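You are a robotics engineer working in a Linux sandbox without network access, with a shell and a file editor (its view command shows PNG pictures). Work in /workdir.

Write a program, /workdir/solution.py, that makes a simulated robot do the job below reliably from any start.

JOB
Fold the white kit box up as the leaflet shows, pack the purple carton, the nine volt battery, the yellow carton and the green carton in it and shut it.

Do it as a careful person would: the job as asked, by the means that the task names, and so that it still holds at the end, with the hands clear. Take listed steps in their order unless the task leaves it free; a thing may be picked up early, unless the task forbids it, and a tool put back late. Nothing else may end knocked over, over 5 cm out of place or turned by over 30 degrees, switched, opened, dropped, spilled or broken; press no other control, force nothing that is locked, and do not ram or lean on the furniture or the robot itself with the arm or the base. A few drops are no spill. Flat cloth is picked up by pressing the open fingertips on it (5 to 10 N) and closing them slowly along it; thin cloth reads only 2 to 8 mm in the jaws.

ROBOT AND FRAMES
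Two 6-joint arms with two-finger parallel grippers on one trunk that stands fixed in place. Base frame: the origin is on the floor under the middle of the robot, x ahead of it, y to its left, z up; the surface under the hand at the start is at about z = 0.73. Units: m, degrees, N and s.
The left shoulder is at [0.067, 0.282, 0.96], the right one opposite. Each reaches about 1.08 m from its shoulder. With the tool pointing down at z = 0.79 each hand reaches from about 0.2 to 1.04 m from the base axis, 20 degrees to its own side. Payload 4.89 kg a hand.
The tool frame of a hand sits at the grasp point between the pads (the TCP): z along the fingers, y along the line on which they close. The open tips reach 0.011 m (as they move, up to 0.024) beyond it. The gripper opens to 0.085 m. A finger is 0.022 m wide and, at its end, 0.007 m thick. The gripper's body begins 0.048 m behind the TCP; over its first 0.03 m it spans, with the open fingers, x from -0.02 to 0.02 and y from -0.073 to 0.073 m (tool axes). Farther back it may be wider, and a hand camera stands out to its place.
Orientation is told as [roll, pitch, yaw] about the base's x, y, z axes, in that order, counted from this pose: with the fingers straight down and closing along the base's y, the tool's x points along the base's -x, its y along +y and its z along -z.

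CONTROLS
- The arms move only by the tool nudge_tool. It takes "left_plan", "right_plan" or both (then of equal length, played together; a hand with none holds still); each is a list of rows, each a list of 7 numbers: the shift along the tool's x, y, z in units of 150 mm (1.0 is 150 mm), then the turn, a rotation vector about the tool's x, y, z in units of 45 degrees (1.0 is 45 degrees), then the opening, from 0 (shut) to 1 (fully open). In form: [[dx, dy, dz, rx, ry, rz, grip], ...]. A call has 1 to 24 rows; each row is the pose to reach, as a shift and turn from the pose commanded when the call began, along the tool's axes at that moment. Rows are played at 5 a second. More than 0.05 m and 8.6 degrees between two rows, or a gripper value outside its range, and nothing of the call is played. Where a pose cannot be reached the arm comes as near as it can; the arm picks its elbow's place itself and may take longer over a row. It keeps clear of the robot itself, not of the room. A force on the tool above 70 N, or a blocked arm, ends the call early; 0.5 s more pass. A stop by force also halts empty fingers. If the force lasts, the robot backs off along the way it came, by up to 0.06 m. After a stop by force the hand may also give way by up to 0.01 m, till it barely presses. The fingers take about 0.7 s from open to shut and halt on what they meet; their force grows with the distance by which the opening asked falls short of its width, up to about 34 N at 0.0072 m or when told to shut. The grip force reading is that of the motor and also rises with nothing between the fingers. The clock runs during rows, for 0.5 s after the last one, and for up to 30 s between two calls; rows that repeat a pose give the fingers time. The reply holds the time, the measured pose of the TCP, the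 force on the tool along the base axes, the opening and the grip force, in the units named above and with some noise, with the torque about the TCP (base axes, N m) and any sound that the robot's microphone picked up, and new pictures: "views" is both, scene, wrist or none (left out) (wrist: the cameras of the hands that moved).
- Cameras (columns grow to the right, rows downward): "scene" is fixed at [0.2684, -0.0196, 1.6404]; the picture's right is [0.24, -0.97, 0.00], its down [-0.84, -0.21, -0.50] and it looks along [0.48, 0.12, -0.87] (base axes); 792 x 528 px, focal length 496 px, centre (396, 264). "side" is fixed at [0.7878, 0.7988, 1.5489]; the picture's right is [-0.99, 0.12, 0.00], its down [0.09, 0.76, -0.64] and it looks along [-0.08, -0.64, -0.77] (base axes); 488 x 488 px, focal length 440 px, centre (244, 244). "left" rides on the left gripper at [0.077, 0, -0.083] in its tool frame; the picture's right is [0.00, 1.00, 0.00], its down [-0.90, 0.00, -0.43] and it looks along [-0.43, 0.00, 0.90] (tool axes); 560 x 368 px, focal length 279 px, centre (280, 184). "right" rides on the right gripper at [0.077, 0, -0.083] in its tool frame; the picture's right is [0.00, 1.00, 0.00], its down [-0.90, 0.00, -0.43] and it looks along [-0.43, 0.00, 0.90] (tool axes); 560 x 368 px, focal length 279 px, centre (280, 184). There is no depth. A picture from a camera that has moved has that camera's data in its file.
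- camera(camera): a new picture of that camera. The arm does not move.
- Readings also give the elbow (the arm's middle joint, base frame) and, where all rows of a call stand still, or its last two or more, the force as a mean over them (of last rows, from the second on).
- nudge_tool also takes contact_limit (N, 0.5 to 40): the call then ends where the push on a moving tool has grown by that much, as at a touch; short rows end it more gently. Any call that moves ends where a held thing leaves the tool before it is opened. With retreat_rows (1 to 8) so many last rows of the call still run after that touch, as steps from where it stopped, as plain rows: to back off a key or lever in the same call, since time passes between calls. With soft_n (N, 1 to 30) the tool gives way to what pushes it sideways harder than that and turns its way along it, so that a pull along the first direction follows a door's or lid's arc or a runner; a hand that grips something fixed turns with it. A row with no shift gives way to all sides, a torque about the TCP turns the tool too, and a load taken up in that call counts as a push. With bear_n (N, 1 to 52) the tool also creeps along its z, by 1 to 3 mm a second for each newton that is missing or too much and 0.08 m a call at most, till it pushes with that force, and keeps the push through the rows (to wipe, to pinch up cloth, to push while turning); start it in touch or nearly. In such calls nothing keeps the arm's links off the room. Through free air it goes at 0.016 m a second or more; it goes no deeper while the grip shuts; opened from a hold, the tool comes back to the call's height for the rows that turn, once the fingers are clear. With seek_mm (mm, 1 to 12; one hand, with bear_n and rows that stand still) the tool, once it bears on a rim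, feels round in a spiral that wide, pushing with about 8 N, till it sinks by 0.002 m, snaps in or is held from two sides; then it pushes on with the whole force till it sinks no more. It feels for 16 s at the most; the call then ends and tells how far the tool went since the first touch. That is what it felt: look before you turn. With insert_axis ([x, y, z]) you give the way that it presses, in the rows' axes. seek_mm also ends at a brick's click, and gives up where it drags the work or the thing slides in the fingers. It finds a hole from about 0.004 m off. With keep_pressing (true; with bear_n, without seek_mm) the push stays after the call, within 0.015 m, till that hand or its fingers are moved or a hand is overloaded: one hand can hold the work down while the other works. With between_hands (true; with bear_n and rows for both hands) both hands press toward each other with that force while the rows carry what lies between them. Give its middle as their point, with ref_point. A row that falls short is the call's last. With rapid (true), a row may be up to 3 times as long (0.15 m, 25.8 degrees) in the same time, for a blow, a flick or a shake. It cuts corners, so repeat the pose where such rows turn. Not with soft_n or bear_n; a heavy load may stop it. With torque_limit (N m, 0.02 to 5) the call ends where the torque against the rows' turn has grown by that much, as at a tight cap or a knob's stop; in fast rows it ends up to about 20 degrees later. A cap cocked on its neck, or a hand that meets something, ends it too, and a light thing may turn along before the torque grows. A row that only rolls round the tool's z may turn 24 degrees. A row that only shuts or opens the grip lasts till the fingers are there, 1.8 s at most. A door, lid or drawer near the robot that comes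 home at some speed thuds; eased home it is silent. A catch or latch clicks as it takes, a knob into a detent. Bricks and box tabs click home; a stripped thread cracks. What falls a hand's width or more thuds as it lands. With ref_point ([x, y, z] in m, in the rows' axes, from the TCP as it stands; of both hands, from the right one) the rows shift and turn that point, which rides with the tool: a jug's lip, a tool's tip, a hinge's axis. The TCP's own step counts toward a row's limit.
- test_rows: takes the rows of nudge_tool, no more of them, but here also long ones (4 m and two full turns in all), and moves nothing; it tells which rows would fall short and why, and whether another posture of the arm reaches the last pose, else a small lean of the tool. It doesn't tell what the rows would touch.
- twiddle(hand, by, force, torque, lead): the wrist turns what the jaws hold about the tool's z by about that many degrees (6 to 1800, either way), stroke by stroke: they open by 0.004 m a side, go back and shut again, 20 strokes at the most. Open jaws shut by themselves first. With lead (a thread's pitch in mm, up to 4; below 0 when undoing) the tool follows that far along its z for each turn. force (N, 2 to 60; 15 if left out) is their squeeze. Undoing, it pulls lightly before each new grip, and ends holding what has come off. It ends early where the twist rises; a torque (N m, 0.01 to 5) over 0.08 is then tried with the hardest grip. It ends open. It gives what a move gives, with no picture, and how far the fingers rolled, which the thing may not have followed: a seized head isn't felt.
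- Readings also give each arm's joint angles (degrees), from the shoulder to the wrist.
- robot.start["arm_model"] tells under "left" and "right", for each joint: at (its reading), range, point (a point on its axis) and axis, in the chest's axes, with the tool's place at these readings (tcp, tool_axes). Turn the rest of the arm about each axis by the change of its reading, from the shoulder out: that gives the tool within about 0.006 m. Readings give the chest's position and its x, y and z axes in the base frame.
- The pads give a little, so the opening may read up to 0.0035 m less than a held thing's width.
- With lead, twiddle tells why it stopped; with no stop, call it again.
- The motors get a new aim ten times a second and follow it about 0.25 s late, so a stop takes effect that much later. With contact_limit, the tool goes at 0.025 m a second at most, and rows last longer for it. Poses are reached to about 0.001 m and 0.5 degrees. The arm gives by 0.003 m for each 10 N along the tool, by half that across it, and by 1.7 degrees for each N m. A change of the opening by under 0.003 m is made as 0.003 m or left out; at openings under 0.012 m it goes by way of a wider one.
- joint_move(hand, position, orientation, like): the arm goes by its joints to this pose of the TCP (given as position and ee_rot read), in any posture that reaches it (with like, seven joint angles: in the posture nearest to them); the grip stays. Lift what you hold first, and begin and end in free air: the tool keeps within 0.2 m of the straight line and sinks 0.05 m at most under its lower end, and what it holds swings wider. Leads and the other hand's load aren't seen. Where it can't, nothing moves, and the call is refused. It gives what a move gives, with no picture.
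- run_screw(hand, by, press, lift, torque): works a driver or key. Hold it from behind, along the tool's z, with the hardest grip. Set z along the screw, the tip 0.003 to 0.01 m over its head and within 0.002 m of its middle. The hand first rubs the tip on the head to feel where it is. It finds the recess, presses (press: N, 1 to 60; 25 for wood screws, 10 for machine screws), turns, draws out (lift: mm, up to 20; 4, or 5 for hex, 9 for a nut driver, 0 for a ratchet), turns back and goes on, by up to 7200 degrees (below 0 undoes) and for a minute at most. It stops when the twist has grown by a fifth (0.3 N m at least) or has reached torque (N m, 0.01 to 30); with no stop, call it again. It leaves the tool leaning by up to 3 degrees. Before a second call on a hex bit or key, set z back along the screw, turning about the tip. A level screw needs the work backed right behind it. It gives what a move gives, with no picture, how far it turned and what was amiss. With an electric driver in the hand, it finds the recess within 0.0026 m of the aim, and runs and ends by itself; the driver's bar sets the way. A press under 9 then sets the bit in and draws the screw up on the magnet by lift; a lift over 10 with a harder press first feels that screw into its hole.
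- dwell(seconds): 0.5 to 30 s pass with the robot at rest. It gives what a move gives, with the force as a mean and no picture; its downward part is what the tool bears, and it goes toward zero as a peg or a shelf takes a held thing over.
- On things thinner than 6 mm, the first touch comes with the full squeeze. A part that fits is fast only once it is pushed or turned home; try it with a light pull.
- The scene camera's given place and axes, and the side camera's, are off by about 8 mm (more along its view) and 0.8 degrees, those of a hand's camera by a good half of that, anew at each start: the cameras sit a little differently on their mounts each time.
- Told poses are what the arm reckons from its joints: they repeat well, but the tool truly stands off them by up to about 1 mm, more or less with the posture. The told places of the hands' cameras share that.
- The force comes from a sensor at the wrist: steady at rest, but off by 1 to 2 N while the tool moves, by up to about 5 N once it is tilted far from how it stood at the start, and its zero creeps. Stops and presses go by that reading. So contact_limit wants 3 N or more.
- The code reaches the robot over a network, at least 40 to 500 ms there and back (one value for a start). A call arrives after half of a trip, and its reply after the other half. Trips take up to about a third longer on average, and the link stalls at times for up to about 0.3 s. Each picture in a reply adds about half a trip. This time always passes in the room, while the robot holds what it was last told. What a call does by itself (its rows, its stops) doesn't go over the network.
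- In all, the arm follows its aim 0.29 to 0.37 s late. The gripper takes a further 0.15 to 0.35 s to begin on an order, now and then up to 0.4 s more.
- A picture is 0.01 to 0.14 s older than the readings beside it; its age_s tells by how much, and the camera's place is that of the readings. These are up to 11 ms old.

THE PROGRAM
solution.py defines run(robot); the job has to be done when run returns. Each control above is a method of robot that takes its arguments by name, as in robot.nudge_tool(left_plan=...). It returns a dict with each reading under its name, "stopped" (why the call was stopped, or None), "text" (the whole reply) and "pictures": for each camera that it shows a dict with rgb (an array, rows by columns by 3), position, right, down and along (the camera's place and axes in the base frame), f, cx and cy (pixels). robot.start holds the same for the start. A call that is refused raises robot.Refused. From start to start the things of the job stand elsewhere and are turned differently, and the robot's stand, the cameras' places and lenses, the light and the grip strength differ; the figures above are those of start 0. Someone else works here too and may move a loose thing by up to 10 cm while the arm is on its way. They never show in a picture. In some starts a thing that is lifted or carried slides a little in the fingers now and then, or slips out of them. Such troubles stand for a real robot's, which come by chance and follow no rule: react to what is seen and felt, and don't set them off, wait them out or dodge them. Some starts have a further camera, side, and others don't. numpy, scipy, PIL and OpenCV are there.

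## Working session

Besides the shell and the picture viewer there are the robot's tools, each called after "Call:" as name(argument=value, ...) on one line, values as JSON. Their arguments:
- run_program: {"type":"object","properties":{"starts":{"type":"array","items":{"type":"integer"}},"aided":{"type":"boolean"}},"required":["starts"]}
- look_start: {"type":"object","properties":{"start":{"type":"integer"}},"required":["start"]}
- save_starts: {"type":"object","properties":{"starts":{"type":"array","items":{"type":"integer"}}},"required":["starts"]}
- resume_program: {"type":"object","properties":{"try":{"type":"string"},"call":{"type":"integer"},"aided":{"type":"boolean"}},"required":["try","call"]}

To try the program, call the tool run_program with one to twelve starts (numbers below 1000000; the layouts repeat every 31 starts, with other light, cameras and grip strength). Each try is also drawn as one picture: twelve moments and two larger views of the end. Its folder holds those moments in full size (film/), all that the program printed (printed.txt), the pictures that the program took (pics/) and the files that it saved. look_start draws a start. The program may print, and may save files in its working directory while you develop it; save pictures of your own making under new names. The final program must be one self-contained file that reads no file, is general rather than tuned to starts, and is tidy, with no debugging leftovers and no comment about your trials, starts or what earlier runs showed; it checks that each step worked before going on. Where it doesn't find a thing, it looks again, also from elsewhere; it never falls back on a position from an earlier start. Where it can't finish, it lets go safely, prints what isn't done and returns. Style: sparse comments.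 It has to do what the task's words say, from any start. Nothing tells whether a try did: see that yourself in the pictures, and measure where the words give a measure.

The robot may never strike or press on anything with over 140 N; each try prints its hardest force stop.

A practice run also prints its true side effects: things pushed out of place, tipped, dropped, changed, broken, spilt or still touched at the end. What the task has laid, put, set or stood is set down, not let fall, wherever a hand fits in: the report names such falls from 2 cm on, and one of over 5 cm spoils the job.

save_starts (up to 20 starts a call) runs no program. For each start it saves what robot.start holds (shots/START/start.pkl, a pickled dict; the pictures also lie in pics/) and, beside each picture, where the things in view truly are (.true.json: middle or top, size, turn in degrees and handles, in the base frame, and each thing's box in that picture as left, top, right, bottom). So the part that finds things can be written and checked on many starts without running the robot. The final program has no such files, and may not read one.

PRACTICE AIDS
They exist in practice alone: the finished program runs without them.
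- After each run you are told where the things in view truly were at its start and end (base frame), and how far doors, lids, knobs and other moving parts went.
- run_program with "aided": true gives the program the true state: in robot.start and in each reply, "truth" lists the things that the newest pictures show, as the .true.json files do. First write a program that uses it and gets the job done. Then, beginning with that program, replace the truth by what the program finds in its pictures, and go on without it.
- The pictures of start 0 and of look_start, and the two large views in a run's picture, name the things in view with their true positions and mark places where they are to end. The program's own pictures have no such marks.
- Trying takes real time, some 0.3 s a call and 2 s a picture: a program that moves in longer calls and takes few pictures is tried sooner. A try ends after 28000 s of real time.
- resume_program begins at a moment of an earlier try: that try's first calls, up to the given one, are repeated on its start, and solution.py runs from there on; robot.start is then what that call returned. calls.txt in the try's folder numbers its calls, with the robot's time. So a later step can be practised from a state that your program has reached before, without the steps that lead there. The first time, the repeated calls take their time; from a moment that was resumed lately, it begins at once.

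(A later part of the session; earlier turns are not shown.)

Call:
run_program(starts=[1395,1402,1407,1409,1411,1413,1416,1418,1420,1422,1424,1425])

```text
start 1395: the program ran to its end; ended at 1223 s after 620 calls; force stops 0; side effects: none; picture: runs/070_start1395/film.png
truly, at the start (base frame, m): white kit box middle [0.7, 0.089, 0.731], turned -20.0 degrees; purple carton middle [1.065, 0.3, 0.738], turned -26.0 degrees; white kit box inside top [0.7, 0.091, 0.733], turned -20.0 degrees; nine volt battery middle [0.978, 0.432, 0.739], turned 94.0 degrees; yellow carton middle [0.737, -0.233, 0.74], turned -55.0 degrees; green carton middle [0.497, -0.037, 0.739], turned 97.0 degrees; white kit box left lid wing middle [0.677, 0.32, 0.731], turned to 0.0 degrees (shut 90.0, open 0.0); white kit box lid flap middle [0.803, 0.373, 0.731], turned to 0.0 degrees (shut 90.0, open 0.0); white kit box left back ear middle [0.632, 0.226, 0.731], turned to 0.0 degrees (shut 90.0, open 0.0); white kit box lid middle [0.77, 0.283, 0.731], turned to -0.0 degrees (shut 90.0, open 0.0); white kit box inner wall middle [0.645, -0.061, 0.731], turned to -0.0 degrees (shut 90.0, open 0.0); white kit box wall top middle [0.654, -0.036, 0.731], turned to -0.0 degrees (shut 90.0, open 0.0); white kit box front wall middle [0.664, -0.01, 0.731], turned to -0.0 degrees (shut 90.0, open 0.0); white kit box left front ear middle [0.559, 0.026, 0.731], turned to -0.0 degrees (shut 90.0, open 0.0); white kit box back wall middle [0.736, 0.188, 0.731], turned to -0.0 degrees (shut 90.0, open 0.0); white kit box right front ear middle [0.767, -0.05, 0.731], turned to -0.0 degrees (shut 90.0, open 0.0)
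truly, at the end (base frame, m): white kit box middle [0.556, 0.019, 0.731], turned -45.0 degrees; purple carton middle [0.545, 0.065, 0.741], turned -45.0 degrees; white kit box inside top [0.557, 0.02, 0.733], turned -45.0 degrees; nine volt battery middle [0.502, 0.025, 0.742], turned 136.0 degrees; yellow carton middle [0.56, -0.027, 0.743], turned -45.0 degrees; green carton middle [0.599, 0.014, 0.742], turned 135.0 degrees; white kit box wall top middle [0.5, -0.036, 0.779], turned to 93.1 degrees (shut 90.0, open 0.0); white kit box left front ear middle [0.46, 0.004, 0.756], turned to 89.6 degrees (shut 90.0, open 0.0); white kit box front wall middle [0.498, -0.039, 0.756], turned to 89.4 degrees (shut 90.0, open 0.0); white kit box inner wall middle [0.503, -0.034, 0.755], turned to 86.1 degrees (shut 90.0, open 0.0); white kit box lid flap middle [0.506, -0.031, 0.753], turned to 85.5 degrees (shut 90.0, open 0.0); white kit box right front ear middle [0.541, -0.077, 0.756], turned to 89.6 degrees (shut 90.0, open 0.0); white kit box left side middle [0.495, 0.081, 0.756], turned to 89.8 degrees (shut 90.0, open 0.0); white kit box lid middle [0.56, 0.024, 0.776], turned to 94.3 degrees (shut 90.0, open 0.0); white kit box left lid wing middle [0.502, 0.079, 0.758], turned to 95.7 degrees (shut 90.0, open 0.0); white kit box right lid wing middle [0.615, -0.034, 0.758], turned to 98.7 degrees (shut 90.0, open 0.0)
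truly, parts that move: white kit box left lid wing turns from 90 (shut) to 0 (open) degrees: 0 at the start, -0.3 to 160.9 on the way, 95.7 at the end; white kit box lid flap turns from 90 (shut) to 0 (open) degrees: 0 at the start, 0 to 101.2 on the way, 85.5 at the end; white kit box left back ear turns from 90 (shut) to 0 (open) degrees: 0 at the start, -71.7 to 163.1 on the way, 93.4 at the end; white kit box lid turns from 90 (shut) to 0 (open) degrees: -0 at the start, -0.5 to 94.3 on the way, 94.3 at the end; white kit box inner wall turns from 90 (shut) to 0 (open) degrees: -0 at the start, -0 to 123.2 on the way, 86.1 at the end; white kit box wall top turns from 90 (shut) to 0 (open) degrees: -0 at the start, -0 to 95 on the way, 93.1 at the end; white kit box front wall turns from 90 (shut) to 0 (open) degrees: -0 at the start, -0.8 to 90.6 on the way, 89.4 at the end; white kit box left front ear turns from 90 (shut) to 0 (open) degrees: -0 at the start, -71.8 to 150.7 on the way, 89.6 at the end
Trying to fold the flap: the card's edge was not felt.
The box is folded, packed and shut.

start 1402: the program ran to its end; ended at 1203 s after 486 calls; force stops 0; side effects: none; picture: runs/070_start1402/film.png
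truly, at the start (base frame, m): white kit box middle [0.802, -0.063, 0.731], turned 8.0 degrees; purple carton middle [0.93, 0.307, 0.738], turned 40.0 degrees; white kit box inside top [0.802, -0.061, 0.733], turned 8.0 degrees; nine volt battery middle [0.668, 0.257, 0.739], turned 115.0 degrees; yellow carton middle [0.671, -0.292, 0.74], turned 119.0 degrees; green carton middle [0.87, -0.329, 0.739], turned 150.0 degrees; white kit box left front ear middle [0.708, -0.185, 0.731], turned to -0.0 degrees (shut 90.0, open 0.0); white kit box left side middle [0.693, -0.078, 0.731], turned to 0.0 degrees (shut 90.0, open 0.0); white kit box wall top middle [0.821, -0.195, 0.731], turned to -0.0 degrees (shut 90.0, open 0.0); white kit box front wall middle [0.817, -0.168, 0.731], turned to -0.0 degrees (shut 90.0, open 0.0); white kit box inner wall middle [0.825, -0.221, 0.731], turned to 0.0 degrees (shut 90.0, open 0.0); white kit box lid flap middle [0.76, 0.236, 0.731], turned to 0.0 degrees (shut 90.0, open 0.0); white kit box left back ear middle [0.678, 0.026, 0.731], turned to 0.0 degrees (shut 90.0, open 0.0); white kit box left lid wing middle [0.673, 0.13, 0.731], turned to 0.0 degrees (shut 90.0, open 0.0); white kit box lid middle [0.773, 0.141, 0.731], turned to 0.0 degrees (shut 90.0, open 0.0); white kit box back wall middle [0.788, 0.042, 0.731], turned to -0.0 degrees (shut 90.0, open 0.0)
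truly, at the end (base frame, m): white kit box middle [0.68, -0.065, 0.731], turned 0.0 degrees; purple carton middle [0.642, -0.039, 0.741], turned 0.0 degrees; white kit box inside top [0.68, -0.063, 0.733], turned 0.0 degrees; nine volt battery middle [0.638, -0.1, 0.742], turned -179.0 degrees; yellow carton middle [0.715, -0.095, 0.743], turned -180.0 degrees; green carton middle [0.715, -0.038, 0.742], turned -180.0 degrees; white kit box wall top middle [0.68, -0.144, 0.779], turned to 92.9 degrees (shut 90.0, open 0.0); white kit box left front ear middle [0.622, -0.144, 0.756], turned to 89.6 degrees (shut 90.0, open 0.0); white kit box front wall middle [0.68, -0.147, 0.756], turned to 89.4 degrees (shut 90.0, open 0.0); white kit box inner wall middle [0.68, -0.14, 0.756], turned to 86.3 degrees (shut 90.0, open 0.0); white kit box lid flap middle [0.68, -0.136, 0.753], turned to 85.6 degrees (shut 90.0, open 0.0); white kit box right front ear middle [0.737, -0.143, 0.756], turned to 89.6 degrees (shut 90.0, open 0.0); white kit box left side middle [0.593, -0.065, 0.756], turned to 89.8 degrees (shut 90.0, open 0.0); white kit box lid middle [0.68, -0.059, 0.776], turned to 94.2 degrees (shut 90.0, open 0.0); white kit box left lid wing middle [0.599, -0.061, 0.758], turned to 95.2 degrees (shut 90.0, open 0.0); white kit box right lid wing middle [0.759, -0.061, 0.758], turned to 99.4 degrees (shut 90.0, open 0.0)
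truly, parts that move: white kit box left front ear turns from 90 (shut) to 0 (open) degrees: -0 at the start, -70.1 to 151.6 on the way, 89.6 at the end; white kit box left side turns from 90 (shut) to 0 (open) degrees: 0 at the start, 0 to 158.2 on the way, 89.8 at the end; white kit box wall top turns from 90 (shut) to 0 (open) degrees: -0 at the start, -0 to 95.2 on the way, 92.9 at the end; white kit box front wall turns from 90 (shut) to 0 (open) degrees: -0 at the start, -0.8 to 90.6 on the way, 89.4 at the end; white kit box inner wall turns from 90 (shut) to 0 (open) degrees: 0 at the start, 0 to 127.9 on the way, 86.3 at the end; white kit box lid flap turns from 90 (shut) to 0 (open) degrees: 0 at the start, 0 to 103.9 on the way, 85.6 at the end; white kit box left back ear turns from 90 (shut) to 0 (open) degrees: 0 at the start, -70.1 to 163.4 on the way, 93.9 at the end; white kit box left lid wing turns from 90 (shut) to 0 (open) degrees: 0 at the start, 0 to 160 on the way, 95.2 at the end
The box is folded, packed and shut.

start 1407: the program ran to its end; ended at 988 s after 434 calls; force stops 0; side effects: none; picture: runs/070_start1407/film.png
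truly, at the start (base frame, m): white kit box middle [0.707, -0.146, 0.731], turned -1.0 degrees; purple carton middle [0.747, 0.307, 0.738], turned 92.0 degrees; white kit box inside top [0.707, -0.144, 0.733], turned -1.0 degrees; nine volt battery middle [0.856, 0.183, 0.739], turned 153.0 degrees; yellow carton middle [0.865, -0.356, 0.74], turned -74.0 degrees; green carton middle [0.696, -0.397, 0.739], turned -124.0 degrees; white kit box left front ear middle [0.594, -0.251, 0.731], turned to -0.0 degrees (shut 90.0, open 0.0); white kit box inner wall middle [0.703, -0.306, 0.731], turned to 0.0 degrees (shut 90.0, open 0.0); white kit box wall top middle [0.704, -0.279, 0.731], turned to -0.0 degrees (shut 90.0, open 0.0); white kit box front wall middle [0.704, -0.252, 0.731], turned to -0.0 degrees (shut 90.0, open 0.0); white kit box left side middle [0.596, -0.143, 0.731], turned to -0.0 degrees (shut 90.0, open 0.0); white kit box left lid wing middle [0.612, 0.066, 0.731], turned to 0.0 degrees (shut 90.0, open 0.0); white kit box right front ear middle [0.815, -0.256, 0.731], turned to -0.0 degrees (shut 90.0, open 0.0); white kit box left back ear middle [0.599, -0.038, 0.731], turned to 0.0 degrees (shut 90.0, open 0.0); white kit box lid flap middle [0.714, 0.156, 0.731], turned to 0.0 degrees (shut 90.0, open 0.0); white kit box lid middle [0.712, 0.06, 0.731], turned to 0.0 degrees (shut 90.0, open 0.0)
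truly, at the end (base frame, m): white kit box middle [0.681, -0.076, 0.731], turned 0.0 degrees; purple carton middle [0.642, -0.05, 0.741], turned -180.0 degrees; white kit box inside top [0.681, -0.074, 0.733], turned 0.0 degrees; nine volt battery middle [0.639, -0.11, 0.742], turned -180.0 degrees; yellow carton middle [0.716, -0.106, 0.743], turned 180.0 degrees; green carton middle [0.716, -0.048, 0.742], turned 179.0 degrees; white kit box wall top middle [0.681, -0.154, 0.779], turned to 92.9 degrees (shut 90.0, open 0.0); white kit box left front ear middle [0.624, -0.154, 0.756], turned to 89.6 degrees (shut 90.0, open 0.0); white kit box front wall middle [0.681, -0.158, 0.756], turned to 89.4 degrees (shut 90.0, open 0.0); white kit box inner wall middle [0.681, -0.15, 0.756], turned to 86.3 degrees (shut 90.0, open 0.0); white kit box lid flap middle [0.681, -0.146, 0.753], turned to 85.3 degrees (shut 90.0, open 0.0); white kit box right front ear middle [0.738, -0.154, 0.756], turned to 89.6 degrees (shut 90.0, open 0.0); white kit box left side middle [0.594, -0.076, 0.756], turned to 89.8 degrees (shut 90.0, open 0.0); white kit box lid middle [0.681, -0.069, 0.776], turned to 94.5 degrees (shut 90.0, open 0.0); white kit box left lid wing middle [0.601, -0.071, 0.758], turned to 95.5 degrees (shut 90.0, open 0.0); white kit box right lid wing middle [0.76, -0.071, 0.758], turned to 98.9 degrees (shut 90.0, open 0.0)
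truly, parts that move: white kit box left front ear turns from 90 (shut) to 0 (open) degrees: -0 at the start, -69.6 to 152.2 on the way, 89.6 at the end; white kit box inner wall turns from 90 (shut) to 0 (open) degrees: 0 at the start, 0 to 125.8 on the way, 86.3 at the end; white kit box wall top turns from 90 (shut) to 0 (open) degrees: -0 at the start, -0 to 95.2 on the way, 92.9 at the end; white kit box front wall turns from 90 (shut) to 0 (open) degrees: -0 at the start, -1.2 to 90.6 on the way, 89.4 at the end; white kit box left side turns from 90 (shut) to 0 (open) degrees: -0 at the start, -0 to 158 on the way, 89.8 at the end; white kit box left lid wing turns from 90 (shut) to 0 (open) degrees: 0 at the start, 0 to 160.6 on the way, 95.5 at the end; white kit box right front ear turns from 90 (shut) to 0 (open) degrees: -0 at the start, -71.3 to 151.3 on the way, 89.6 at the end; white kit box left back ear turns from 90 (shut) to 0 (open) degrees: 0 at the start, -69.5 to 163.5 on the way, 93.5 at the end
The box is folded, packed and shut.

start 1409: the program ran to its end; ended at 1072 s after 474 calls; force stops 0; side effects: none; picture: runs/070_start1409/film.png
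truly, at the start (base frame, m): white kit box middle [0.783, -0.067, 0.731], turned 0.0 degrees; purple carton middle [0.755, 0.301, 0.738], turned 124.0 degrees; white kit box inside top [0.783, -0.065, 0.733], turned 0.0 degrees; nine volt battery middle [0.935, 0.329, 0.739], turned -139.0 degrees; yellow carton middle [0.729, -0.305, 0.74], turned 39.0 degrees; green carton middle [0.946, -0.368, 0.739], turned 58.0 degrees; white kit box left lid wing middle [0.683, 0.143, 0.731], turned to 0.0 degrees (shut 90.0, open 0.0); white kit box left back ear middle [0.673, 0.039, 0.731], turned to 0.0 degrees (shut 90.0, open 0.0); white kit box lid middle [0.783, 0.139, 0.731], turned to 0.0 degrees (shut 90.0, open 0.0); white kit box lid flap middle [0.784, 0.235, 0.731], turned to 0.0 degrees (shut 90.0, open 0.0); white kit box back wall middle [0.783, 0.039, 0.731], turned to -0.0 degrees (shut 90.0, open 0.0); white kit box left front ear middle [0.672, -0.174, 0.731], turned to -0.0 degrees (shut 90.0, open 0.0); white kit box left side middle [0.672, -0.067, 0.731], turned to 0.0 degrees (shut 90.0, open 0.0); white kit box inner wall middle [0.783, -0.227, 0.731], turned to 0.0 degrees (shut 90.0, open 0.0); white kit box right lid wing middle [0.884, 0.142, 0.731], turned to 0.0 degrees (shut 90.0, open 0.0); white kit box wall top middle [0.783, -0.2, 0.731], turned to -0.0 degrees (shut 90.0, open 0.0)
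truly, at the end (base frame, m): white kit box middle [0.729, -0.065, 0.731], turned 0.0 degrees; purple carton middle [0.688, -0.039, 0.741], turned 180.0 degrees; white kit box inside top [0.729, -0.063, 0.733], turned 0.0 degrees; nine volt battery middle [0.688, -0.099, 0.742], turned -180.0 degrees; yellow carton middle [0.764, -0.095, 0.743], turned 0.0 degrees; green carton middle [0.763, -0.037, 0.742], turned 1.0 degrees; white kit box wall top middle [0.729, -0.143, 0.779], turned to 93.0 degrees (shut 90.0, open 0.0); white kit box left front ear middle [0.672, -0.143, 0.756], turned to 89.6 degrees (shut 90.0, open 0.0); white kit box front wall middle [0.729, -0.146, 0.756], turned to 89.4 degrees (shut 90.0, open 0.0); white kit box inner wall middle [0.729, -0.139, 0.756], turned to 86.1 degrees (shut 90.0, open 0.0); white kit box lid flap middle [0.729, -0.135, 0.753], turned to 85.4 degrees (shut 90.0, open 0.0); white kit box right front ear middle [0.787, -0.143, 0.756], turned to 89.6 degrees (shut 90.0, open 0.0); white kit box left side middle [0.643, -0.065, 0.756], turned to 90.0 degrees (shut 90.0, open 0.0); white kit box left lid wing middle [0.649, -0.061, 0.758], turned to 95.3 degrees (shut 90.0, open 0.0); white kit box lid middle [0.729, -0.058, 0.776], turned to 94.4 degrees (shut 90.0, open 0.0); white kit box right lid wing middle [0.808, -0.06, 0.758], turned to 99.2 degrees (shut 90.0, open 0.0)
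truly, parts that move: white kit box left lid wing turns from 90 (shut) to 0 (open) degrees: 0 at the start, 0 to 160.4 on the way, 95.3 at the end; white kit box left back ear turns from 90 (shut) to 0 (open) degrees: 0 at the start, -68.1 to 163.3 on the way, 94.3 at the end; white kit box lid turns from 90 (shut) to 0 (open) degrees: 0 at the start, -0.4 to 94.4 on the way, 94.4 at the end; white kit box lid flap turns from 90 (shut) to 0 (open) degrees: 0 at the start, 0 to 104.1 on the way, 85.4 at the end; white kit box back wall turns from 90 (shut) to 0 (open) degrees: -0 at the start, -1.8 to 91.3 on the way, 88.1 at the end; white kit box left front ear turns from 90 (shut) to 0 (open) degrees: -0 at the start, -68.2 to 151.8 on the way, 89.6 at the end; white kit box left side turns from 90 (shut) to 0 (open) degrees: 0 at the start, 0 to 157.5 on the way, 90 at the end; white kit box inner wall turns from 90 (shut) to 0 (open) degrees: 0 at the start, 0 to 125.8 on the way, 86.1 at the end
The box is folded, packed and shut.

start 1411: the program ran to its end; ended at 1155 s after 510 calls; force stops 0; side effects: none; picture: runs/070_start1411/film.png
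truly, at the start (base frame, m): white kit box middle [0.774, -0.025, 0.731], turned -34.0 degrees; purple carton middle [0.664, 0.344, 0.738], turned -45.0 degrees; white kit box inside top [0.775, -0.024, 0.733], turned -34.0 degrees; nine volt battery middle [0.816, 0.318, 0.739], turned -102.0 degrees; yellow carton middle [0.668, -0.317, 0.74], turned 31.0 degrees; green carton middle [0.788, -0.27, 0.739], turned 153.0 degrees; white kit box right front ear middle [0.805, -0.176, 0.731], turned to -0.0 degrees (shut 90.0, open 0.0); white kit box inner wall middle [0.684, -0.158, 0.731], turned to 0.0 degrees (shut 90.0, open 0.0); white kit box wall top middle [0.699, -0.136, 0.731], turned to -0.0 degrees (shut 90.0, open 0.0); white kit box front wall middle [0.715, -0.113, 0.731], turned to -0.0 degrees (shut 90.0, open 0.0); white kit box left lid wing middle [0.807, 0.204, 0.731], turned to 0.0 degrees (shut 90.0, open 0.0); white kit box left back ear middle [0.741, 0.123, 0.731], turned to 0.0 degrees (shut 90.0, open 0.0); white kit box right side middle [0.865, -0.087, 0.731], turned to 0.0 degrees (shut 90.0, open 0.0); white kit box left front ear middle [0.622, -0.053, 0.731], turned to -0.0 degrees (shut 90.0, open 0.0); white kit box left side middle [0.682, 0.036, 0.731], turned to 0.0 degrees (shut 90.0, open 0.0); white kit box lid middle [0.889, 0.146, 0.731], turned to 0.0 degrees (shut 90.0, open 0.0)
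truly, at the end (base frame, m): white kit box middle [0.681, -0.074, 0.731], turned 0.0 degrees; purple carton middle [0.643, -0.049, 0.741], turned 0.0 degrees; white kit box inside top [0.681, -0.072, 0.733], turned 0.0 degrees; nine volt battery middle [0.643, -0.108, 0.742], turned 0.0 degrees; green carton middle [0.716, -0.046, 0.742], turned 180.0 degrees; white kit box wall top middle [0.681, -0.152, 0.779], turned to 92.9 degrees (shut 90.0, open 0.0); white kit box left front ear middle [0.623, -0.153, 0.756], turned to 89.6 degrees (shut 90.0, open 0.0); white kit box front wall middle [0.681, -0.156, 0.756], turned to 89.4 degrees (shut 90.0, open 0.0); white kit box inner wall middle [0.681, -0.149, 0.756], turned to 86.3 degrees (shut 90.0, open 0.0); white kit box lid flap middle [0.681, -0.144, 0.753], turned to 85.3 degrees (shut 90.0, open 0.0); white kit box left side middle [0.594, -0.074, 0.756], turned to 89.7 degrees (shut 90.0, open 0.0); white kit box lid middle [0.681, -0.067, 0.776], turned to 94.5 degrees (shut 90.0, open 0.0); white kit box left lid wing middle [0.6, -0.07, 0.758], turned to 95.5 degrees (shut 90.0, open 0.0); white kit box right lid wing middle [0.759, -0.069, 0.758], turned to 99.9 degrees (shut 90.0, open 0.0); white kit box right side middle [0.767, -0.074, 0.756], turned to 89.7 degrees (shut 90.0, open 0.0); white kit box left back ear middle [0.621, 0.002, 0.756], turned to 93.5 degrees (shut 90.0, open 0.0)
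truly, parts that move: white kit box right front ear turns from 90 (shut) to 0 (open) degrees: -0 at the start, -71.6 to 151.2 on the way, 89.6 at the end; white kit box inner wall turns from 90 (shut) to 0 (open) degrees: 0 at the start, 0 to 128.2 on the way, 86.3 at the end; white kit box wall top turns from 90 (shut) to 0 (open) degrees: -0 at the start, -0.1 to 95.1 on the way, 92.9 at the end; white kit box front wall turns from 90 (shut) to 0 (open) degrees: -0 at the start, -1.1 to 90.6 on the way, 89.4 at the end; white kit box left lid wing turns from 90 (shut) to 0 (open) degrees: 0 at the start, 0 to 160.6 on the way, 95.5 at the end; white kit box left back ear turns from 90 (shut) to 0 (open) degrees: 0 at the start, -69.3 to 163.6 on the way, 93.5 at the end; white kit box right side turns from 90 (shut) to 0 (open) degrees: 0 at the start, 0 to 158.6 on the way, 89.7 at the end; white kit box left front ear turns from 90 (shut) to 0 (open) degrees: -0 at the start, -69.4 to 153.1 on the way, 89.6 at the end
The box is folded, packed and shut.

start 1413: the program ran to its end; ended at 1013 s after 441 calls; force stops 0; side effects: none; picture: runs/070_start1413/film.png
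truly, at the start (base frame, m): white kit box middle [0.785, -0.08, 0.731], turned 15.0 degrees; purple carton middle [0.918, 0.284, 0.738], turned -165.0 degrees; white kit box inside top [0.784, -0.078, 0.733], turned 15.0 degrees; nine volt battery middle [0.761, 0.371, 0.739], turned -164.0 degrees; yellow carton middle [0.756, -0.351, 0.74], turned -29.0 degrees; green carton middle [0.87, -0.364, 0.739], turned 28.0 degrees; white kit box lid flap middle [0.707, 0.212, 0.731], turned to 0.0 degrees (shut 90.0, open 0.0); white kit box left front ear middle [0.706, -0.212, 0.731], turned to -0.0 degrees (shut 90.0, open 0.0); white kit box lid middle [0.732, 0.119, 0.731], turned to -0.0 degrees (shut 90.0, open 0.0); white kit box left lid wing middle [0.634, 0.096, 0.731], turned to 0.0 degrees (shut 90.0, open 0.0); white kit box right lid wing middle [0.828, 0.148, 0.731], turned to 0.0 degrees (shut 90.0, open 0.0); white kit box left side middle [0.678, -0.109, 0.731], turned to 0.0 degrees (shut 90.0, open 0.0); white kit box wall top middle [0.819, -0.209, 0.731], turned to -0.0 degrees (shut 90.0, open 0.0); white kit box inner wall middle [0.826, -0.235, 0.731], turned to 0.0 degrees (shut 90.0, open 0.0); white kit box front wall middle [0.812, -0.182, 0.731], turned to -0.0 degrees (shut 90.0, open 0.0); white kit box back wall middle [0.757, 0.022, 0.731], turned to -0.0 degrees (shut 90.0, open 0.0)
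truly, at the end (base frame, m): white kit box middle [0.728, -0.065, 0.731], turned 0.0 degrees; purple carton middle [0.69, -0.04, 0.741], turned -180.0 degrees; white kit box inside top [0.728, -0.063, 0.733], turned 0.0 degrees; nine volt battery middle [0.689, -0.099, 0.742], turned 180.0 degrees; green carton middle [0.764, -0.038, 0.742], turned 0.0 degrees; white kit box wall top middle [0.728, -0.143, 0.779], turned to 93.1 degrees (shut 90.0, open 0.0); white kit box left front ear middle [0.67, -0.143, 0.756], turned to 89.6 degrees (shut 90.0, open 0.0); white kit box front wall middle [0.728, -0.146, 0.756], turned to 89.4 degrees (shut 90.0, open 0.0); white kit box inner wall middle [0.728, -0.139, 0.755], turned to 86.1 degrees (shut 90.0, open 0.0); white kit box lid flap middle [0.728, -0.135, 0.753], turned to 85.3 degrees (shut 90.0, open 0.0); white kit box right front ear middle [0.785, -0.143, 0.756], turned to 89.6 degrees (shut 90.0, open 0.0); white kit box left side middle [0.642, -0.064, 0.756], turned to 89.8 degrees (shut 90.0, open 0.0); white kit box lid middle [0.728, -0.058, 0.776], turned to 94.4 degrees (shut 90.0, open 0.0); white kit box left lid wing middle [0.648, -0.06, 0.758], turned to 95.6 degrees (shut 90.0, open 0.0); white kit box right lid wing middle [0.807, -0.06, 0.758], turned to 99.8 degrees (shut 90.0, open 0.0); white kit box right side middle [0.815, -0.065, 0.756], turned to 89.8 degrees (shut 90.0, open 0.0)
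truly, parts that move: white kit box lid flap turns from 90 (shut) to 0 (open) degrees: 0 at the start, 0 to 102.2 on the way, 85.3 at the end; white kit box left front ear turns from 90 (shut) to 0 (open) degrees: -0 at the start, -72 to 150.7 on the way, 89.6 at the end; white kit box lid turns from 90 (shut) to 0 (open) degrees: -0 at the start, -0.4 to 94.4 on the way, 94.4 at the end; white kit box left lid wing turns from 90 (shut) to 0 (open) degrees: 0 at the start, 0 to 160.7 on the way, 95.6 at the end; white kit box right lid wing turns from 90 (shut) to 0 (open) degrees: 0 at the start, 0 to 167.8 on the way, 99.8 at the end; white kit box left side turns from 90 (shut) to 0 (open) degrees: 0 at the start, 0 to 158.8 on the way, 89.8 at the end; white kit box wall top turns from 90 (shut) to 0 (open) degrees: -0 at the start, -0 to 95.4 on the way, 93.1 at the end; white kit box inner wall turns from 90 (shut) to 0 (open) degrees: 0 at the start, 0 to 124.7 on the way, 86.1 at the end
The box is folded, packed and shut.

start 1416: the program ran to its end; ended at 1159 s after 492 calls; force stops 0; side effects: none; picture: runs/070_start1416/film.png
truly, at the start (base frame, m): white kit box middle [0.788, -0.074, 0.731], turned -28.0 degrees; purple carton middle [0.677, 0.273, 0.738], turned 147.0 degrees; white kit box inside top [0.789, -0.073, 0.733], turned -28.0 degrees; nine volt battery middle [0.974, 0.29, 0.739], turned 41.0 degrees; yellow carton middle [0.62, -0.043, 0.74], turned -93.0 degrees; green carton middle [0.903, -0.363, 0.739], turned 118.0 degrees; white kit box inner wall middle [0.714, -0.216, 0.731], turned to 0.0 degrees (shut 90.0, open 0.0); white kit box left front ear middle [0.641, -0.118, 0.731], turned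 to -0.0 degrees (shut 90.0, open 0.0); white kit box wall top middle [0.726, -0.192, 0.731], turned to -0.0 degrees (shut 90.0, open 0.0); white kit box front wall middle [0.739, -0.168, 0.731], turned to -0.0 degrees (shut 90.0, open 0.0); white kit box left back ear middle [0.74, 0.07, 0.731], turned to 0.0 degrees (shut 90.0, open 0.0); white kit box left lid wing middle [0.797, 0.158, 0.731], turned to 0.0 degrees (shut 90.0, open 0.0); white kit box left side middle [0.69, -0.023, 0.731], turned to -0.0 degrees (shut 90.0, open 0.0); white kit box right front ear middle [0.836, -0.221, 0.731], turned to -0.0 degrees (shut 90.0, open 0.0); white kit box lid middle [0.884, 0.108, 0.731], turned to 0.0 degrees (shut 90.0, open 0.0); white kit box back wall middle [0.838, 0.019, 0.731], turned to -0.0 degrees (shut 90.0, open 0.0)
truly, at the end (base frame, m): white kit box middle [0.68, -0.061, 0.731], turned 0.0 degrees; purple carton middle [0.642, -0.035, 0.741], turned -180.0 degrees; white kit box inside top [0.68, -0.059, 0.733], turned 0.0 degrees; nine volt battery middle [0.642, -0.095, 0.742], turned 0.0 degrees; yellow carton middle [0.716, -0.092, 0.743], turned -180.0 degrees; green carton middle [0.715, -0.034, 0.742], turned 1.0 degrees; white kit box wall top middle [0.68, -0.139, 0.779], turned to 93.0 degrees (shut 90.0, open 0.0); white kit box left front ear middle [0.622, -0.139, 0.756], turned to 89.6 degrees (shut 90.0, open 0.0); white kit box front wall middle [0.68, -0.143, 0.756], turned to 89.4 degrees (shut 90.0, open 0.0); white kit box inner wall middle [0.68, -0.136, 0.756], turned to 86.2 degrees (shut 90.0, open 0.0); white kit box lid flap middle [0.68, -0.131, 0.753], turned to 85.2 degrees (shut 90.0, open 0.0); white kit box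 right front ear middle [0.737, -0.14, 0.756], turned to 89.6 degrees (shut 90.0, open 0.0); white kit box left side middle [0.593, -0.06, 0.756], turned to 89.8 degrees (shut 90.0, open 0.0); white kit box lid middle [0.68, -0.054, 0.776], turned to 94.4 degrees (shut 90.0, open 0.0); white kit box left lid wing middle [0.6, -0.056, 0.758], turned to 95.5 degrees (shut 90.0, open 0.0); white kit box right lid wing middle [0.759, -0.057, 0.758], turned to 99.0 degrees (shut 90.0, open 0.0)
truly, parts that move: white kit box inner wall turns from 90 (shut) to 0 (open) degrees: 0 at the start, 0 to 125.5 on the way, 86.2 at the end; white kit box left front ear turns from 90 (shut) to 0 (open) degrees: -0 at the start, -70.5 to 153.6 on the way, 89.6 at the end; white kit box wall top turns from 90 (shut) to 0 (open) degrees: -0 at the start, -0.1 to 95.1 on the way, 93 at the end; white kit box front wall turns from 90 (shut) to 0 (open) degrees: -0 at the start, -1.1 to 90.6 on the way, 89.4 at the end; white kit box left back ear turns from 90 (shut) to 0 (open) degrees: 0 at the start, -70.5 to 163.1 on the way, 93.7 at the end; white kit box left lid wing turns from 90 (shut) to 0 (open) degrees: 0 at the start, 0 to 160.5 on the way, 95.5 at the end; white kit box left side turns from 90 (shut) to 0 (open) degrees: -0 at the start, -0 to 158.3 on the way, 89.8 at the end; white kit box right front ear turns from 90 (shut) to 0 (open) degrees: -0 at the start, -70.8 to 151.2 on the way, 89.6 at the end
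The box is folded, packed and shut.

start 1418: the program ran to its end; ended at 1253 s after 514 calls; force stops 0; side effects: none; picture: runs/070_start1418/film.png
truly, at the start (base frame, m): white kit box middle [0.772, 0.057, 0.731], turned 0.0 degrees; purple carton middle [0.715, 0.422, 0.738], turned -27.0 degrees; white kit box inside top [0.772, 0.059, 0.733], turned 0.0 degrees; nine volt battery middle [0.986, 0.319, 0.739], turned -118.0 degrees; yellow carton middle [0.701, -0.217, 0.74], turned -119.0 degrees; green carton middle [0.864, -0.237, 0.739], turned 20.0 degrees; white kit box lid flap middle [0.773, 0.36, 0.731], turned to 0.0 degrees (shut 90.0, open 0.0); white kit box left lid wing middle [0.672, 0.267, 0.731], turned to 0.0 degrees (shut 90.0, open 0.0); white kit box left front ear middle [0.662, -0.05, 0.731], turned to -0.0 degrees (shut 90.0, open 0.0); white kit box lid middle [0.772, 0.264, 0.731], turned to 0.0 degrees (shut 90.0, open 0.0); white kit box inner wall middle [0.772, -0.103, 0.731], turned to 0.0 degrees (shut 90.0, open 0.0); white kit box wall top middle [0.772, -0.076, 0.731], turned to -0.0 degrees (shut 90.0, open 0.0); white kit box front wall middle [0.772, -0.049, 0.731], turned to -0.0 degrees (shut 90.0, open 0.0); white kit box left back ear middle [0.662, 0.163, 0.731], turned to 0.0 degrees (shut 90.0, open 0.0); white kit box left side middle [0.662, 0.057, 0.731], turned to 0.0 degrees (shut 90.0, open 0.0); white kit box right lid wing middle [0.873, 0.267, 0.731], turned to 0.0 degrees (shut 90.0, open 0.0)
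truly, at the end (base frame, m): white kit box middle [0.732, -0.022, 0.731], turned 0.0 degrees; purple carton middle [0.694, 0.003, 0.741], turned 0.0 degrees; white kit box inside top [0.732, -0.02, 0.733], turned 0.0 degrees; nine volt battery middle [0.69, -0.056, 0.742], turned -180.0 degrees; yellow carton middle [0.766, -0.053, 0.743], turned 179.0 degrees; green carton middle [0.768, 0.005, 0.742], turned -3.0 degrees; white kit box wall top middle [0.732, -0.101, 0.779], turned to 93.1 degrees (shut 90.0, open 0.0); white kit box left front ear middle [0.674, -0.1, 0.756], turned to 89.6 degrees (shut 90.0, open 0.0); white kit box front wall middle [0.732, -0.104, 0.756], turned to 89.4 degrees (shut 90.0, open 0.0); white kit box inner wall middle [0.732, -0.097, 0.755], turned to 86.1 degrees (shut 90.0, open 0.0); white kit box lid flap middle [0.732, -0.092, 0.753], turned to 85.2 degrees (shut 90.0, open 0.0); white kit box right front ear middle [0.789, -0.101, 0.756], turned to 89.6 degrees (shut 90.0, open 0.0); white kit box left side middle [0.645, -0.022, 0.756], turned to 89.7 degrees (shut 90.0, open 0.0); white kit box lid middle [0.732, -0.015, 0.776], turned to 94.5 degrees (shut 90.0, open 0.0); white kit box left lid wing middle [0.652, -0.017, 0.758], turned to 95.6 degrees (shut 90.0, open 0.0); white kit box right lid wing middle [0.811, -0.018, 0.758], turned to 99.7 degrees (shut 90.0, open 0.0)
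truly, parts that move: white kit box lid flap turns from 90 (shut) to 0 (open) degrees: 0 at the start, 0 to 102.8 on the way, 85.2 at the end; white kit box left lid wing turns from 90 (shut) to 0 (open) degrees: 0 at the start, 0 to 160.5 on the way, 95.6 at the end; white kit box left front ear turns from 90 (shut) to 0 (open) degrees: -0 at the start, -72.4 to 152.5 on the way, 89.6 at the end; white kit box lid turns from 90 (shut) to 0 (open) degrees: 0 at the start, -0.4 to 94.5 on the way, 94.5 at the end; white kit box inner wall turns from 90 (shut) to 0 (open) degrees: 0 at the start, 0 to 126.1 on the way, 86.1 at the end; white kit box wall top turns from 90 (shut) to 0 (open) degrees: -0 at the start, -0 to 95.4 on the way, 93.1 at the end; white kit box front wall turns from 90 (shut) to 0 (open) degrees: -0 at the start, -1.3 to 90.7 on the way, 89.4 at the end; white kit box left back ear turns from 90 (shut) to 0 (open) degrees: 0 at the start, -72.4 to 162.9 on the way, 92.9 at the end
The box is folded, packed and shut.

start 1420: the program ran to its end; ended at 1049 s after 475 calls; force stops 0; side effects: none; picture: runs/070_start1420/film.png
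truly, at the start (base frame, m): white kit box middle [0.77, -0.043, 0.731], turned -6.0 degrees; purple carton middle [0.993, 0.296, 0.738], turned 8.0 degrees; white kit box inside top [0.77, -0.041, 0.733], turned -6.0 degrees; nine volt battery middle [0.906, 0.336, 0.739], turned 6.0 degrees; yellow carton middle [0.767, -0.407, 0.74], turned -97.0 degrees; green carton middle [0.925, -0.377, 0.739], turned -76.0 degrees; white kit box left lid wing middle [0.692, 0.176, 0.731], turned to 0.0 degrees (shut 90.0, open 0.0); white kit box left front ear middle [0.648, -0.138, 0.731], turned to -0.0 degrees (shut 90.0, open 0.0); white kit box inner wall middle [0.753, -0.202, 0.731], turned to 0.0 degrees (shut 90.0, open 0.0); white kit box wall top middle [0.756, -0.175, 0.731], turned to -0.0 degrees (shut 90.0, open 0.0); white kit box left back ear middle [0.671, 0.074, 0.731], turned to 0.0 degrees (shut 90.0, open 0.0); white kit box front wall middle [0.758, -0.148, 0.731], turned to -0.0 degrees (shut 90.0, open 0.0); white kit box lid flap middle [0.802, 0.258, 0.731], turned to 0.0 degrees (shut 90.0, open 0.0); white kit box lid middle [0.791, 0.163, 0.731], turned to 0.0 degrees (shut 90.0, open 0.0); white kit box left side middle [0.66, -0.031, 0.731], turned to 0.0 degrees (shut 90.0, open 0.0); white kit box back wall middle [0.781, 0.063, 0.731], turned to -0.0 degrees (shut 90.0, open 0.0)
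truly, at the end (base frame, m): white kit box middle [0.681, -0.064, 0.731], turned 0.0 degrees; purple carton middle [0.641, -0.039, 0.741], turned 0.0 degrees; white kit box inside top [0.681, -0.063, 0.733], turned 0.0 degrees; nine volt battery middle [0.64, -0.1, 0.742], turned 0.0 degrees; yellow carton middle [0.716, -0.095, 0.743], turned -180.0 degrees; green carton middle [0.716, -0.037, 0.742], turned 179.0 degrees; white kit box wall top middle [0.681, -0.143, 0.779], turned to 93.0 degrees (shut 90.0, open 0.0); white kit box left front ear middle [0.624, -0.143, 0.756], turned to 89.6 degrees (shut 90.0, open 0.0); white kit box front wall middle [0.681, -0.146, 0.756], turned to 89.4 degrees (shut 90.0, open 0.0); white kit box inner wall middle [0.681, -0.139, 0.756], turned to 86.2 degrees (shut 90.0, open 0.0); white kit box lid flap middle [0.681, -0.135, 0.753], turned to 85.3 degrees (shut 90.0, open 0.0); white kit box right front ear middle [0.738, -0.143, 0.756], turned to 89.6 degrees (shut 90.0, open 0.0); white kit box left side middle [0.594, -0.065, 0.756], turned to 90.0 degrees (shut 90.0, open 0.0); white kit box left lid wing middle [0.6, -0.061, 0.758], turned to 95.3 degrees (shut 90.0, open 0.0); white kit box lid middle [0.681, -0.058, 0.776], turned to 94.4 degrees (shut 90.0, open 0.0); white kit box right lid wing middle [0.76, -0.06, 0.758], turned to 98.6 degrees (shut 90.0, open 0.0)
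truly, parts that move: white kit box left lid wing turns from 90 (shut) to 0 (open) degrees: 0 at the start, 0 to 160.4 on the way, 95.3 at the end; white kit box left front ear turns from 90 (shut) to 0 (open) degrees: -0 at the start, -69.6 to 152.4 on the way, 89.6 at the end; white kit box inner wall turns from 90 (shut) to 0 (open) degrees: 0 at the start, 0 to 126 on the way, 86.2 at the end; white kit box wall top turns from 90 (shut) to 0 (open) degrees: -0 at the start, -0 to 95.2 on the way, 93 at the end; white kit box left back ear turns from 90 (shut) to 0 (open) degrees: 0 at the start, -69.6 to 163.5 on the way, 94.2 at the end; white kit box front wall turns from 90 (shut) to 0 (open) degrees: -0 at the start, -0.9 to 90.6 on the way, 89.4 at the end; white kit box lid flap turns from 90 (shut) to 0 (open) degrees: 0 at the start, 0 to 101.8 on the way, 85.3 at the end; white kit box lid turns from 90 (shut) to 0 (open) degrees: 0 at the start, -0.6 to 94.4 on the way, 94.4 at the end
The box is folded, packed and shut.

start 1422: the program ran to its end; ended at 1308 s after 477 calls; force stops 0; side effects: none; picture: runs/070_start1422/film.png
truly, at the start (base frame, m): white kit box middle [0.715, 0.001, 0.731], turned 1.0 degrees; purple carton middle [0.746, 0.389, 0.738], turned -17.0 degrees; white kit box inside top [0.715, 0.003, 0.733], turned 1.0 degrees; nine volt battery middle [0.886, 0.259, 0.739], turned -178.0 degrees; yellow carton middle [0.976, -0.226, 0.74], turned -3.0 degrees; green carton middle [0.792, -0.255, 0.739], turned -25.0 degrees; white kit box lid flap middle [0.707, 0.303, 0.731], turned to 0.0 degrees (shut 90.0, open 0.0); white kit box lid middle [0.71, 0.207, 0.731], turned to 0.0 degrees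 (shut 90.0, open 0.0); white kit box left lid wing middle [0.609, 0.208, 0.731], turned to 0.0 degrees (shut 90.0, open 0.0); white kit box right lid wing middle [0.81, 0.213, 0.731], turned to 0.0 degrees (shut 90.0, open 0.0); white kit box back wall middle [0.712, 0.107, 0.731], turned to -0.0 degrees (shut 90.0, open 0.0); white kit box left back ear middle [0.602, 0.103, 0.731], turned to 0.0 degrees (shut 90.0, open 0.0); white kit box right back ear middle [0.823, 0.109, 0.731], turned to 0.0 degrees (shut 90.0, open 0.0); white kit box inner wall middle [0.719, -0.159, 0.731], turned to 0.0 degrees (shut 90.0, open 0.0); white kit box wall top middle [0.718, -0.132, 0.731], turned to -0.0 degrees (shut 90.0, open 0.0); white kit box front wall middle [0.717, -0.105, 0.731], turned to -0.0 degrees (shut 90.0, open 0.0)
truly, at the end (base frame, m): white kit box middle [0.68, -0.031, 0.731], turned 0.0 degrees; purple carton middle [0.64, -0.006, 0.741], turned 0.0 degrees; white kit box inside top [0.68, -0.03, 0.733], turned 0.0 degrees; nine volt battery middle [0.637, -0.066, 0.742], turned 180.0 degrees; yellow carton middle [0.715, -0.062, 0.743], turned -1.0 degrees; green carton middle [0.715, -0.004, 0.742], turned 0.0 degrees; white kit box wall top middle [0.679, -0.11, 0.779], turned to 92.9 degrees (shut 90.0, open 0.0); white kit box left front ear middle [0.622, -0.109, 0.756], turned to 89.6 degrees (shut 90.0, open 0.0); white kit box front wall middle [0.679, -0.113, 0.756], turned to 89.4 degrees (shut 90.0, open 0.0); white kit box inner wall middle [0.679, -0.106, 0.756], turned to 86.3 degrees (shut 90.0, open 0.0); white kit box lid flap middle [0.679, -0.102, 0.753], turned to 85.2 degrees (shut 90.0, open 0.0); white kit box right front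 ear middle [0.737, -0.11, 0.756], turned to 89.6 degrees (shut 90.0, open 0.0); white kit box left side middle [0.593, -0.031, 0.756], turned to 89.7 degrees (shut 90.0, open 0.0); white kit box lid middle [0.68, -0.025, 0.776], turned to 94.5 degrees (shut 90.0, open 0.0); white kit box left lid wing middle [0.599, -0.027, 0.758], turned to 95.6 degrees (shut 90.0, open 0.0); white kit box right lid wing middle [0.758, -0.027, 0.758], turned to 100.1 degrees (shut 90.0, open 0.0)
truly, parts that move: white kit box lid flap turns from 90 (shut) to 0 (open) degrees: 0 at the start, 0 to 102.8 on the way, 85.2 at the end; white kit box lid turns from 90 (shut) to 0 (open) degrees: 0 at the start, -0.4 to 94.5 on the way, 94.5 at the end; white kit box left lid wing turns from 90 (shut) to 0 (open) degrees: 0 at the start, 0 to 160.4 on the way, 95.6 at the end; white kit box right lid wing turns from 90 (shut) to 0 (open) degrees: 0 at the start, 0 to 167.9 on the way, 100.1 at the end; white kit box back wall turns from 90 (shut) to 0 (open) degrees: -0 at the start, -1.7 to 91.3 on the way, 88 at the end; white kit box left back ear turns from 90 (shut) to 0 (open) degrees: 0 at the start, -69.8 to 163.7 on the way, 93.4 at the end; white kit box right back ear turns from 90 (shut) to 0 (open) degrees: 0 at the start, -70.8 to 162.9 on the way, 93.3 at the end; white kit box inner wall turns from 90 (shut) to 0 (open) degrees: 0 at the start, 0 to 124.3 on the way, 86.3 at the end
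The box is folded, packed and shut.

start 1424: the program ran to its end; ended at 1179 s after 457 calls; force stops 0; side effects: none; picture: runs/070_start1424/film.png
truly, at the start (base frame, m): white kit box middle [0.821, -0.106, 0.731], turned 3.0 degrees; purple carton middle [0.77, 0.417, 0.738], turned -41.0 degrees; white kit box inside top [0.82, -0.104, 0.733], turned 3.0 degrees; nine volt battery middle [0.619, 0.124, 0.739], turned -51.0 degrees; yellow carton middle [0.655, -0.34, 0.74], turned 175.0 degrees; green carton middle [0.925, -0.355, 0.739], turned 13.0 degrees; white kit box left front ear middle [0.716, -0.219, 0.731], turned to -0.0 degrees (shut 90.0, open 0.0); white kit box lid flap middle [0.805, 0.196, 0.731], turned to 0.0 degrees (shut 90.0, open 0.0); white kit box inner wall middle [0.829, -0.266, 0.731], turned to 0.0 degrees (shut 90.0, open 0.0); white kit box left lid wing middle [0.709, 0.098, 0.731], turned to 0.0 degrees (shut 90.0, open 0.0); white kit box wall top middle [0.828, -0.239, 0.731], turned to -0.0 degrees (shut 90.0, open 0.0); white kit box front wall middle [0.826, -0.212, 0.731], turned to -0.0 degrees (shut 90.0, open 0.0); white kit box lid middle [0.81, 0.1, 0.731], turned to 0.0 degrees (shut 90.0, open 0.0); white kit box left side middle [0.71, -0.112, 0.731], turned to 0.0 degrees (shut 90.0, open 0.0); white kit box right lid wing middle [0.91, 0.108, 0.731], turned to 0.0 degrees (shut 90.0, open 0.0); white kit box left back ear middle [0.705, -0.007, 0.731], turned to 0.0 degrees (shut 90.0, open 0.0)
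truly, at the end (base frame, m): white kit box middle [0.681, -0.052, 0.731], turned 0.0 degrees; purple carton middle [0.644, -0.027, 0.741], turned 0.0 degrees; white kit box inside top [0.681, -0.051, 0.733], turned 0.0 degrees; nine volt battery middle [0.644, -0.087, 0.742], turned 0.0 degrees; yellow carton middle [0.718, -0.083, 0.743], turned 180.0 degrees; green carton middle [0.717, -0.025, 0.742], turned -1.0 degrees; white kit box wall top middle [0.681, -0.131, 0.779], turned to 92.9 degrees (shut 90.0, open 0.0); white kit box left front ear middle [0.624, -0.131, 0.756], turned to 89.6 degrees (shut 90.0, open 0.0); white kit box front wall middle [0.681, -0.134, 0.756], turned to 89.4 degrees (shut 90.0, open 0.0); white kit box inner wall middle [0.681, -0.127, 0.756], turned to 86.2 degrees (shut 90.0, open 0.0); white kit box lid flap middle [0.681, -0.123, 0.753], turned to 85.2 degrees (shut 90.0, open 0.0); white kit box right front ear middle [0.739, -0.131, 0.756], turned to 89.6 degrees (shut 90.0, open 0.0); white kit box left side middle [0.595, -0.053, 0.756], turned to 89.8 degrees (shut 90.0, open 0.0); white kit box left lid wing middle [0.601, -0.048, 0.758], turned to 95.8 degrees (shut 90.0, open 0.0); white kit box lid middle [0.681, -0.046, 0.776], turned to 94.6 degrees (shut 90.0, open 0.0); white kit box right lid wing middle [0.761, -0.048, 0.758], turned to 98.7 degrees (shut 90.0, open 0.0)
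truly, parts that move: white kit box left front ear turns from 90 (shut) to 0 (open) degrees: -0 at the start, -70.9 to 151.6 on the way, 89.6 at the end; white kit box lid flap turns from 90 (shut) to 0 (open) degrees: 0 at the start, 0 to 102.8 on the way, 85.2 at the end; white kit box inner wall turns from 90 (shut) to 0 (open) degrees: 0 at the start, 0 to 126.2 on the way, 86.2 at the end; white kit box left lid wing turns from 90 (shut) to 0 (open) degrees: 0 at the start, 0 to 160.9 on the way, 95.8 at the end; white kit box wall top turns from 90 (shut) to 0 (open) degrees: -0 at the start, -0 to 95.2 on the way, 92.9 at the end; white kit box front wall turns from 90 (shut) to 0 (open) degrees: -0 at the start, -1.1 to 90.6 on the way, 89.4 at the end; white kit box lid turns from 90 (shut) to 0 (open) degrees: 0 at the start, -0.4 to 94.6 on the way, 94.6 at the end; white kit box left side turns from 90 (shut) to 0 (open) degrees: 0 at the start, 0 to 158.4 on the way, 89.8 at the end
The box is folded, packed and shut.

start 1425: the program ran to its end; ended at 1042 s after 453 calls; force stops 0; side effects: none; picture: runs/070_start1425/film.png
truly, at the start (base frame, m): white kit box middle [0.833, -0.106, 0.731], turned 26.0 degrees; purple carton middle [0.827, 0.347, 0.738], turned -98.0 degrees; white kit box inside top [0.832, -0.104, 0.733], turned 26.0 degrees; nine volt battery middle [0.723, 0.346, 0.739], turned -101.0 degrees; yellow carton middle [0.724, -0.364, 0.74], turned -153.0 degrees; green carton middle [0.825, -0.376, 0.739], turned -114.0 degrees; white kit box left side middle [0.733, -0.154, 0.731], turned to 0.0 degrees (shut 90.0, open 0.0); white kit box left back ear middle [0.688, -0.059, 0.731], turned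 to 0.0 degrees (shut 90.0, open 0.0); white kit box left front ear middle [0.779, -0.251, 0.731], turned to -0.0 degrees (shut 90.0, open 0.0); white kit box lid flap middle [0.702, 0.167, 0.731], turned to 0.0 degrees (shut 90.0, open 0.0); white kit box lid middle [0.744, 0.08, 0.731], turned to 0.0 degrees (shut 90.0, open 0.0); white kit box left lid wing middle [0.652, 0.04, 0.731], turned to 0.0 degrees (shut 90.0, open 0.0); white kit box right lid wing middle [0.833, 0.126, 0.731], turned to 0.0 degrees (shut 90.0, open 0.0); white kit box back wall middle [0.787, -0.011, 0.731], turned to -0.0 degrees (shut 90.0, open 0.0); white kit box front wall middle [0.878, -0.201, 0.731], turned to -0.0 degrees (shut 90.0, open 0.0); white kit box wall top middle [0.89, -0.226, 0.731], turned to -0.0 degrees (shut 90.0, open 0.0)
truly, at the end (base frame, m): white kit box middle [0.727, -0.061, 0.731], turned 0.0 degrees; purple carton middle [0.688, -0.035, 0.741], turned -1.0 degrees; white kit box inside top [0.727, -0.059, 0.733], turned 0.0 degrees; nine volt battery middle [0.686, -0.094, 0.742], turned -180.0 degrees; yellow carton middle [0.762, -0.091, 0.743], turned -180.0 degrees; green carton middle [0.764, -0.033, 0.742], turned 179.0 degrees; white kit box wall top middle [0.727, -0.139, 0.779], turned to 93.1 degrees (shut 90.0, open 0.0); white kit box left front ear middle [0.67, -0.139, 0.756], turned to 89.6 degrees (shut 90.0, open 0.0); white kit box front wall middle [0.727, -0.142, 0.756], turned to 89.4 degrees (shut 90.0, open 0.0); white kit box inner wall middle [0.727, -0.135, 0.755], turned to 86.1 degrees (shut 90.0, open 0.0); white kit box lid flap middle [0.727, -0.131, 0.753], turned to 85.3 degrees (shut 90.0, open 0.0); white kit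 box right front ear middle [0.785, -0.139, 0.756], turned to 89.6 degrees (shut 90.0, open 0.0); white kit box left side middle [0.641, -0.061, 0.756], turned to 89.8 degrees (shut 90.0, open 0.0); white kit box lid middle [0.727, -0.054, 0.776], turned to 94.4 degrees (shut 90.0, open 0.0); white kit box left lid wing middle [0.647, -0.056, 0.758], turned to 95.7 degrees (shut 90.0, open 0.0); white kit box right lid wing middle [0.806, -0.056, 0.758], turned to 99.7 degrees (shut 90.0, open 0.0)
truly, parts that move: white kit box left side turns from 90 (shut) to 0 (open) degrees: 0 at the start, 0 to 157.9 on the way, 89.8 at the end; white kit box left back ear turns from 90 (shut) to 0 (open) degrees: 0 at the start, -69.4 to 163.7 on the way, 93.7 at the end; white kit box left front ear turns from 90 (shut) to 0 (open) degrees: -0 at the start, -69.5 to 150.6 on the way, 89.6 at the end; white kit box lid flap turns from 90 (shut) to 0 (open) degrees: 0 at the start, 0 to 100.5 on the way, 85.3 at the end; white kit box lid turns from 90 (shut) to 0 (open) degrees: 0 at the start, -0.4 to 94.4 on the way, 94.4 at the end; white kit box left lid wing turns from 90 (shut) to 0 (open) degrees: 0 at the start, 0 to 160.7 on the way, 95.7 at the end; white kit box right lid wing turns from 90 (shut) to 0 (open) degrees: 0 at the start, 0 to 167.7 on the way, 99.7 at the end; white kit box back wall turns from 90 (shut) to 0 (open) degrees: -0 at the start, -2 to 91.3 on the way, 88 at the end
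The box is folded, packed and shut.
```

```bash
cd /workdir && cp solution.py sol_v3.py && ls runs/070_start1411 runs/070_start1411/film && ls runs/070_start1411/pics | tail -14 && ls runs/070_start1413/pics | tail -14
```

```text
runs/070_start1411:
calls.txt
film
film.png
pics
printed.txt
solution.py

runs/070_start1411/film:
00_0s.png
01_41s.png
02_78s.png
03_135s.png
04_189s.png
05_269s.png
06_375s.png
07_525s.png
08_686s.png
09_849s.png
10_994s.png
11_1155s.png
535_right.json
535_right.png
537_right.json
537_right.png
539_right.json
539_right.png
541_right.json
541_right.png
544_right.json
544_right.png
566_right.json
566_right.png
568_right.json
568_right.png
461_right.json
461_right.png
463_right.json
463_right.png
465_right.json
465_right.png
467_right.json
467_right.png
470_right.json
470_right.png
492_right.json
492_right.png
494_right.json
494_right.png
```

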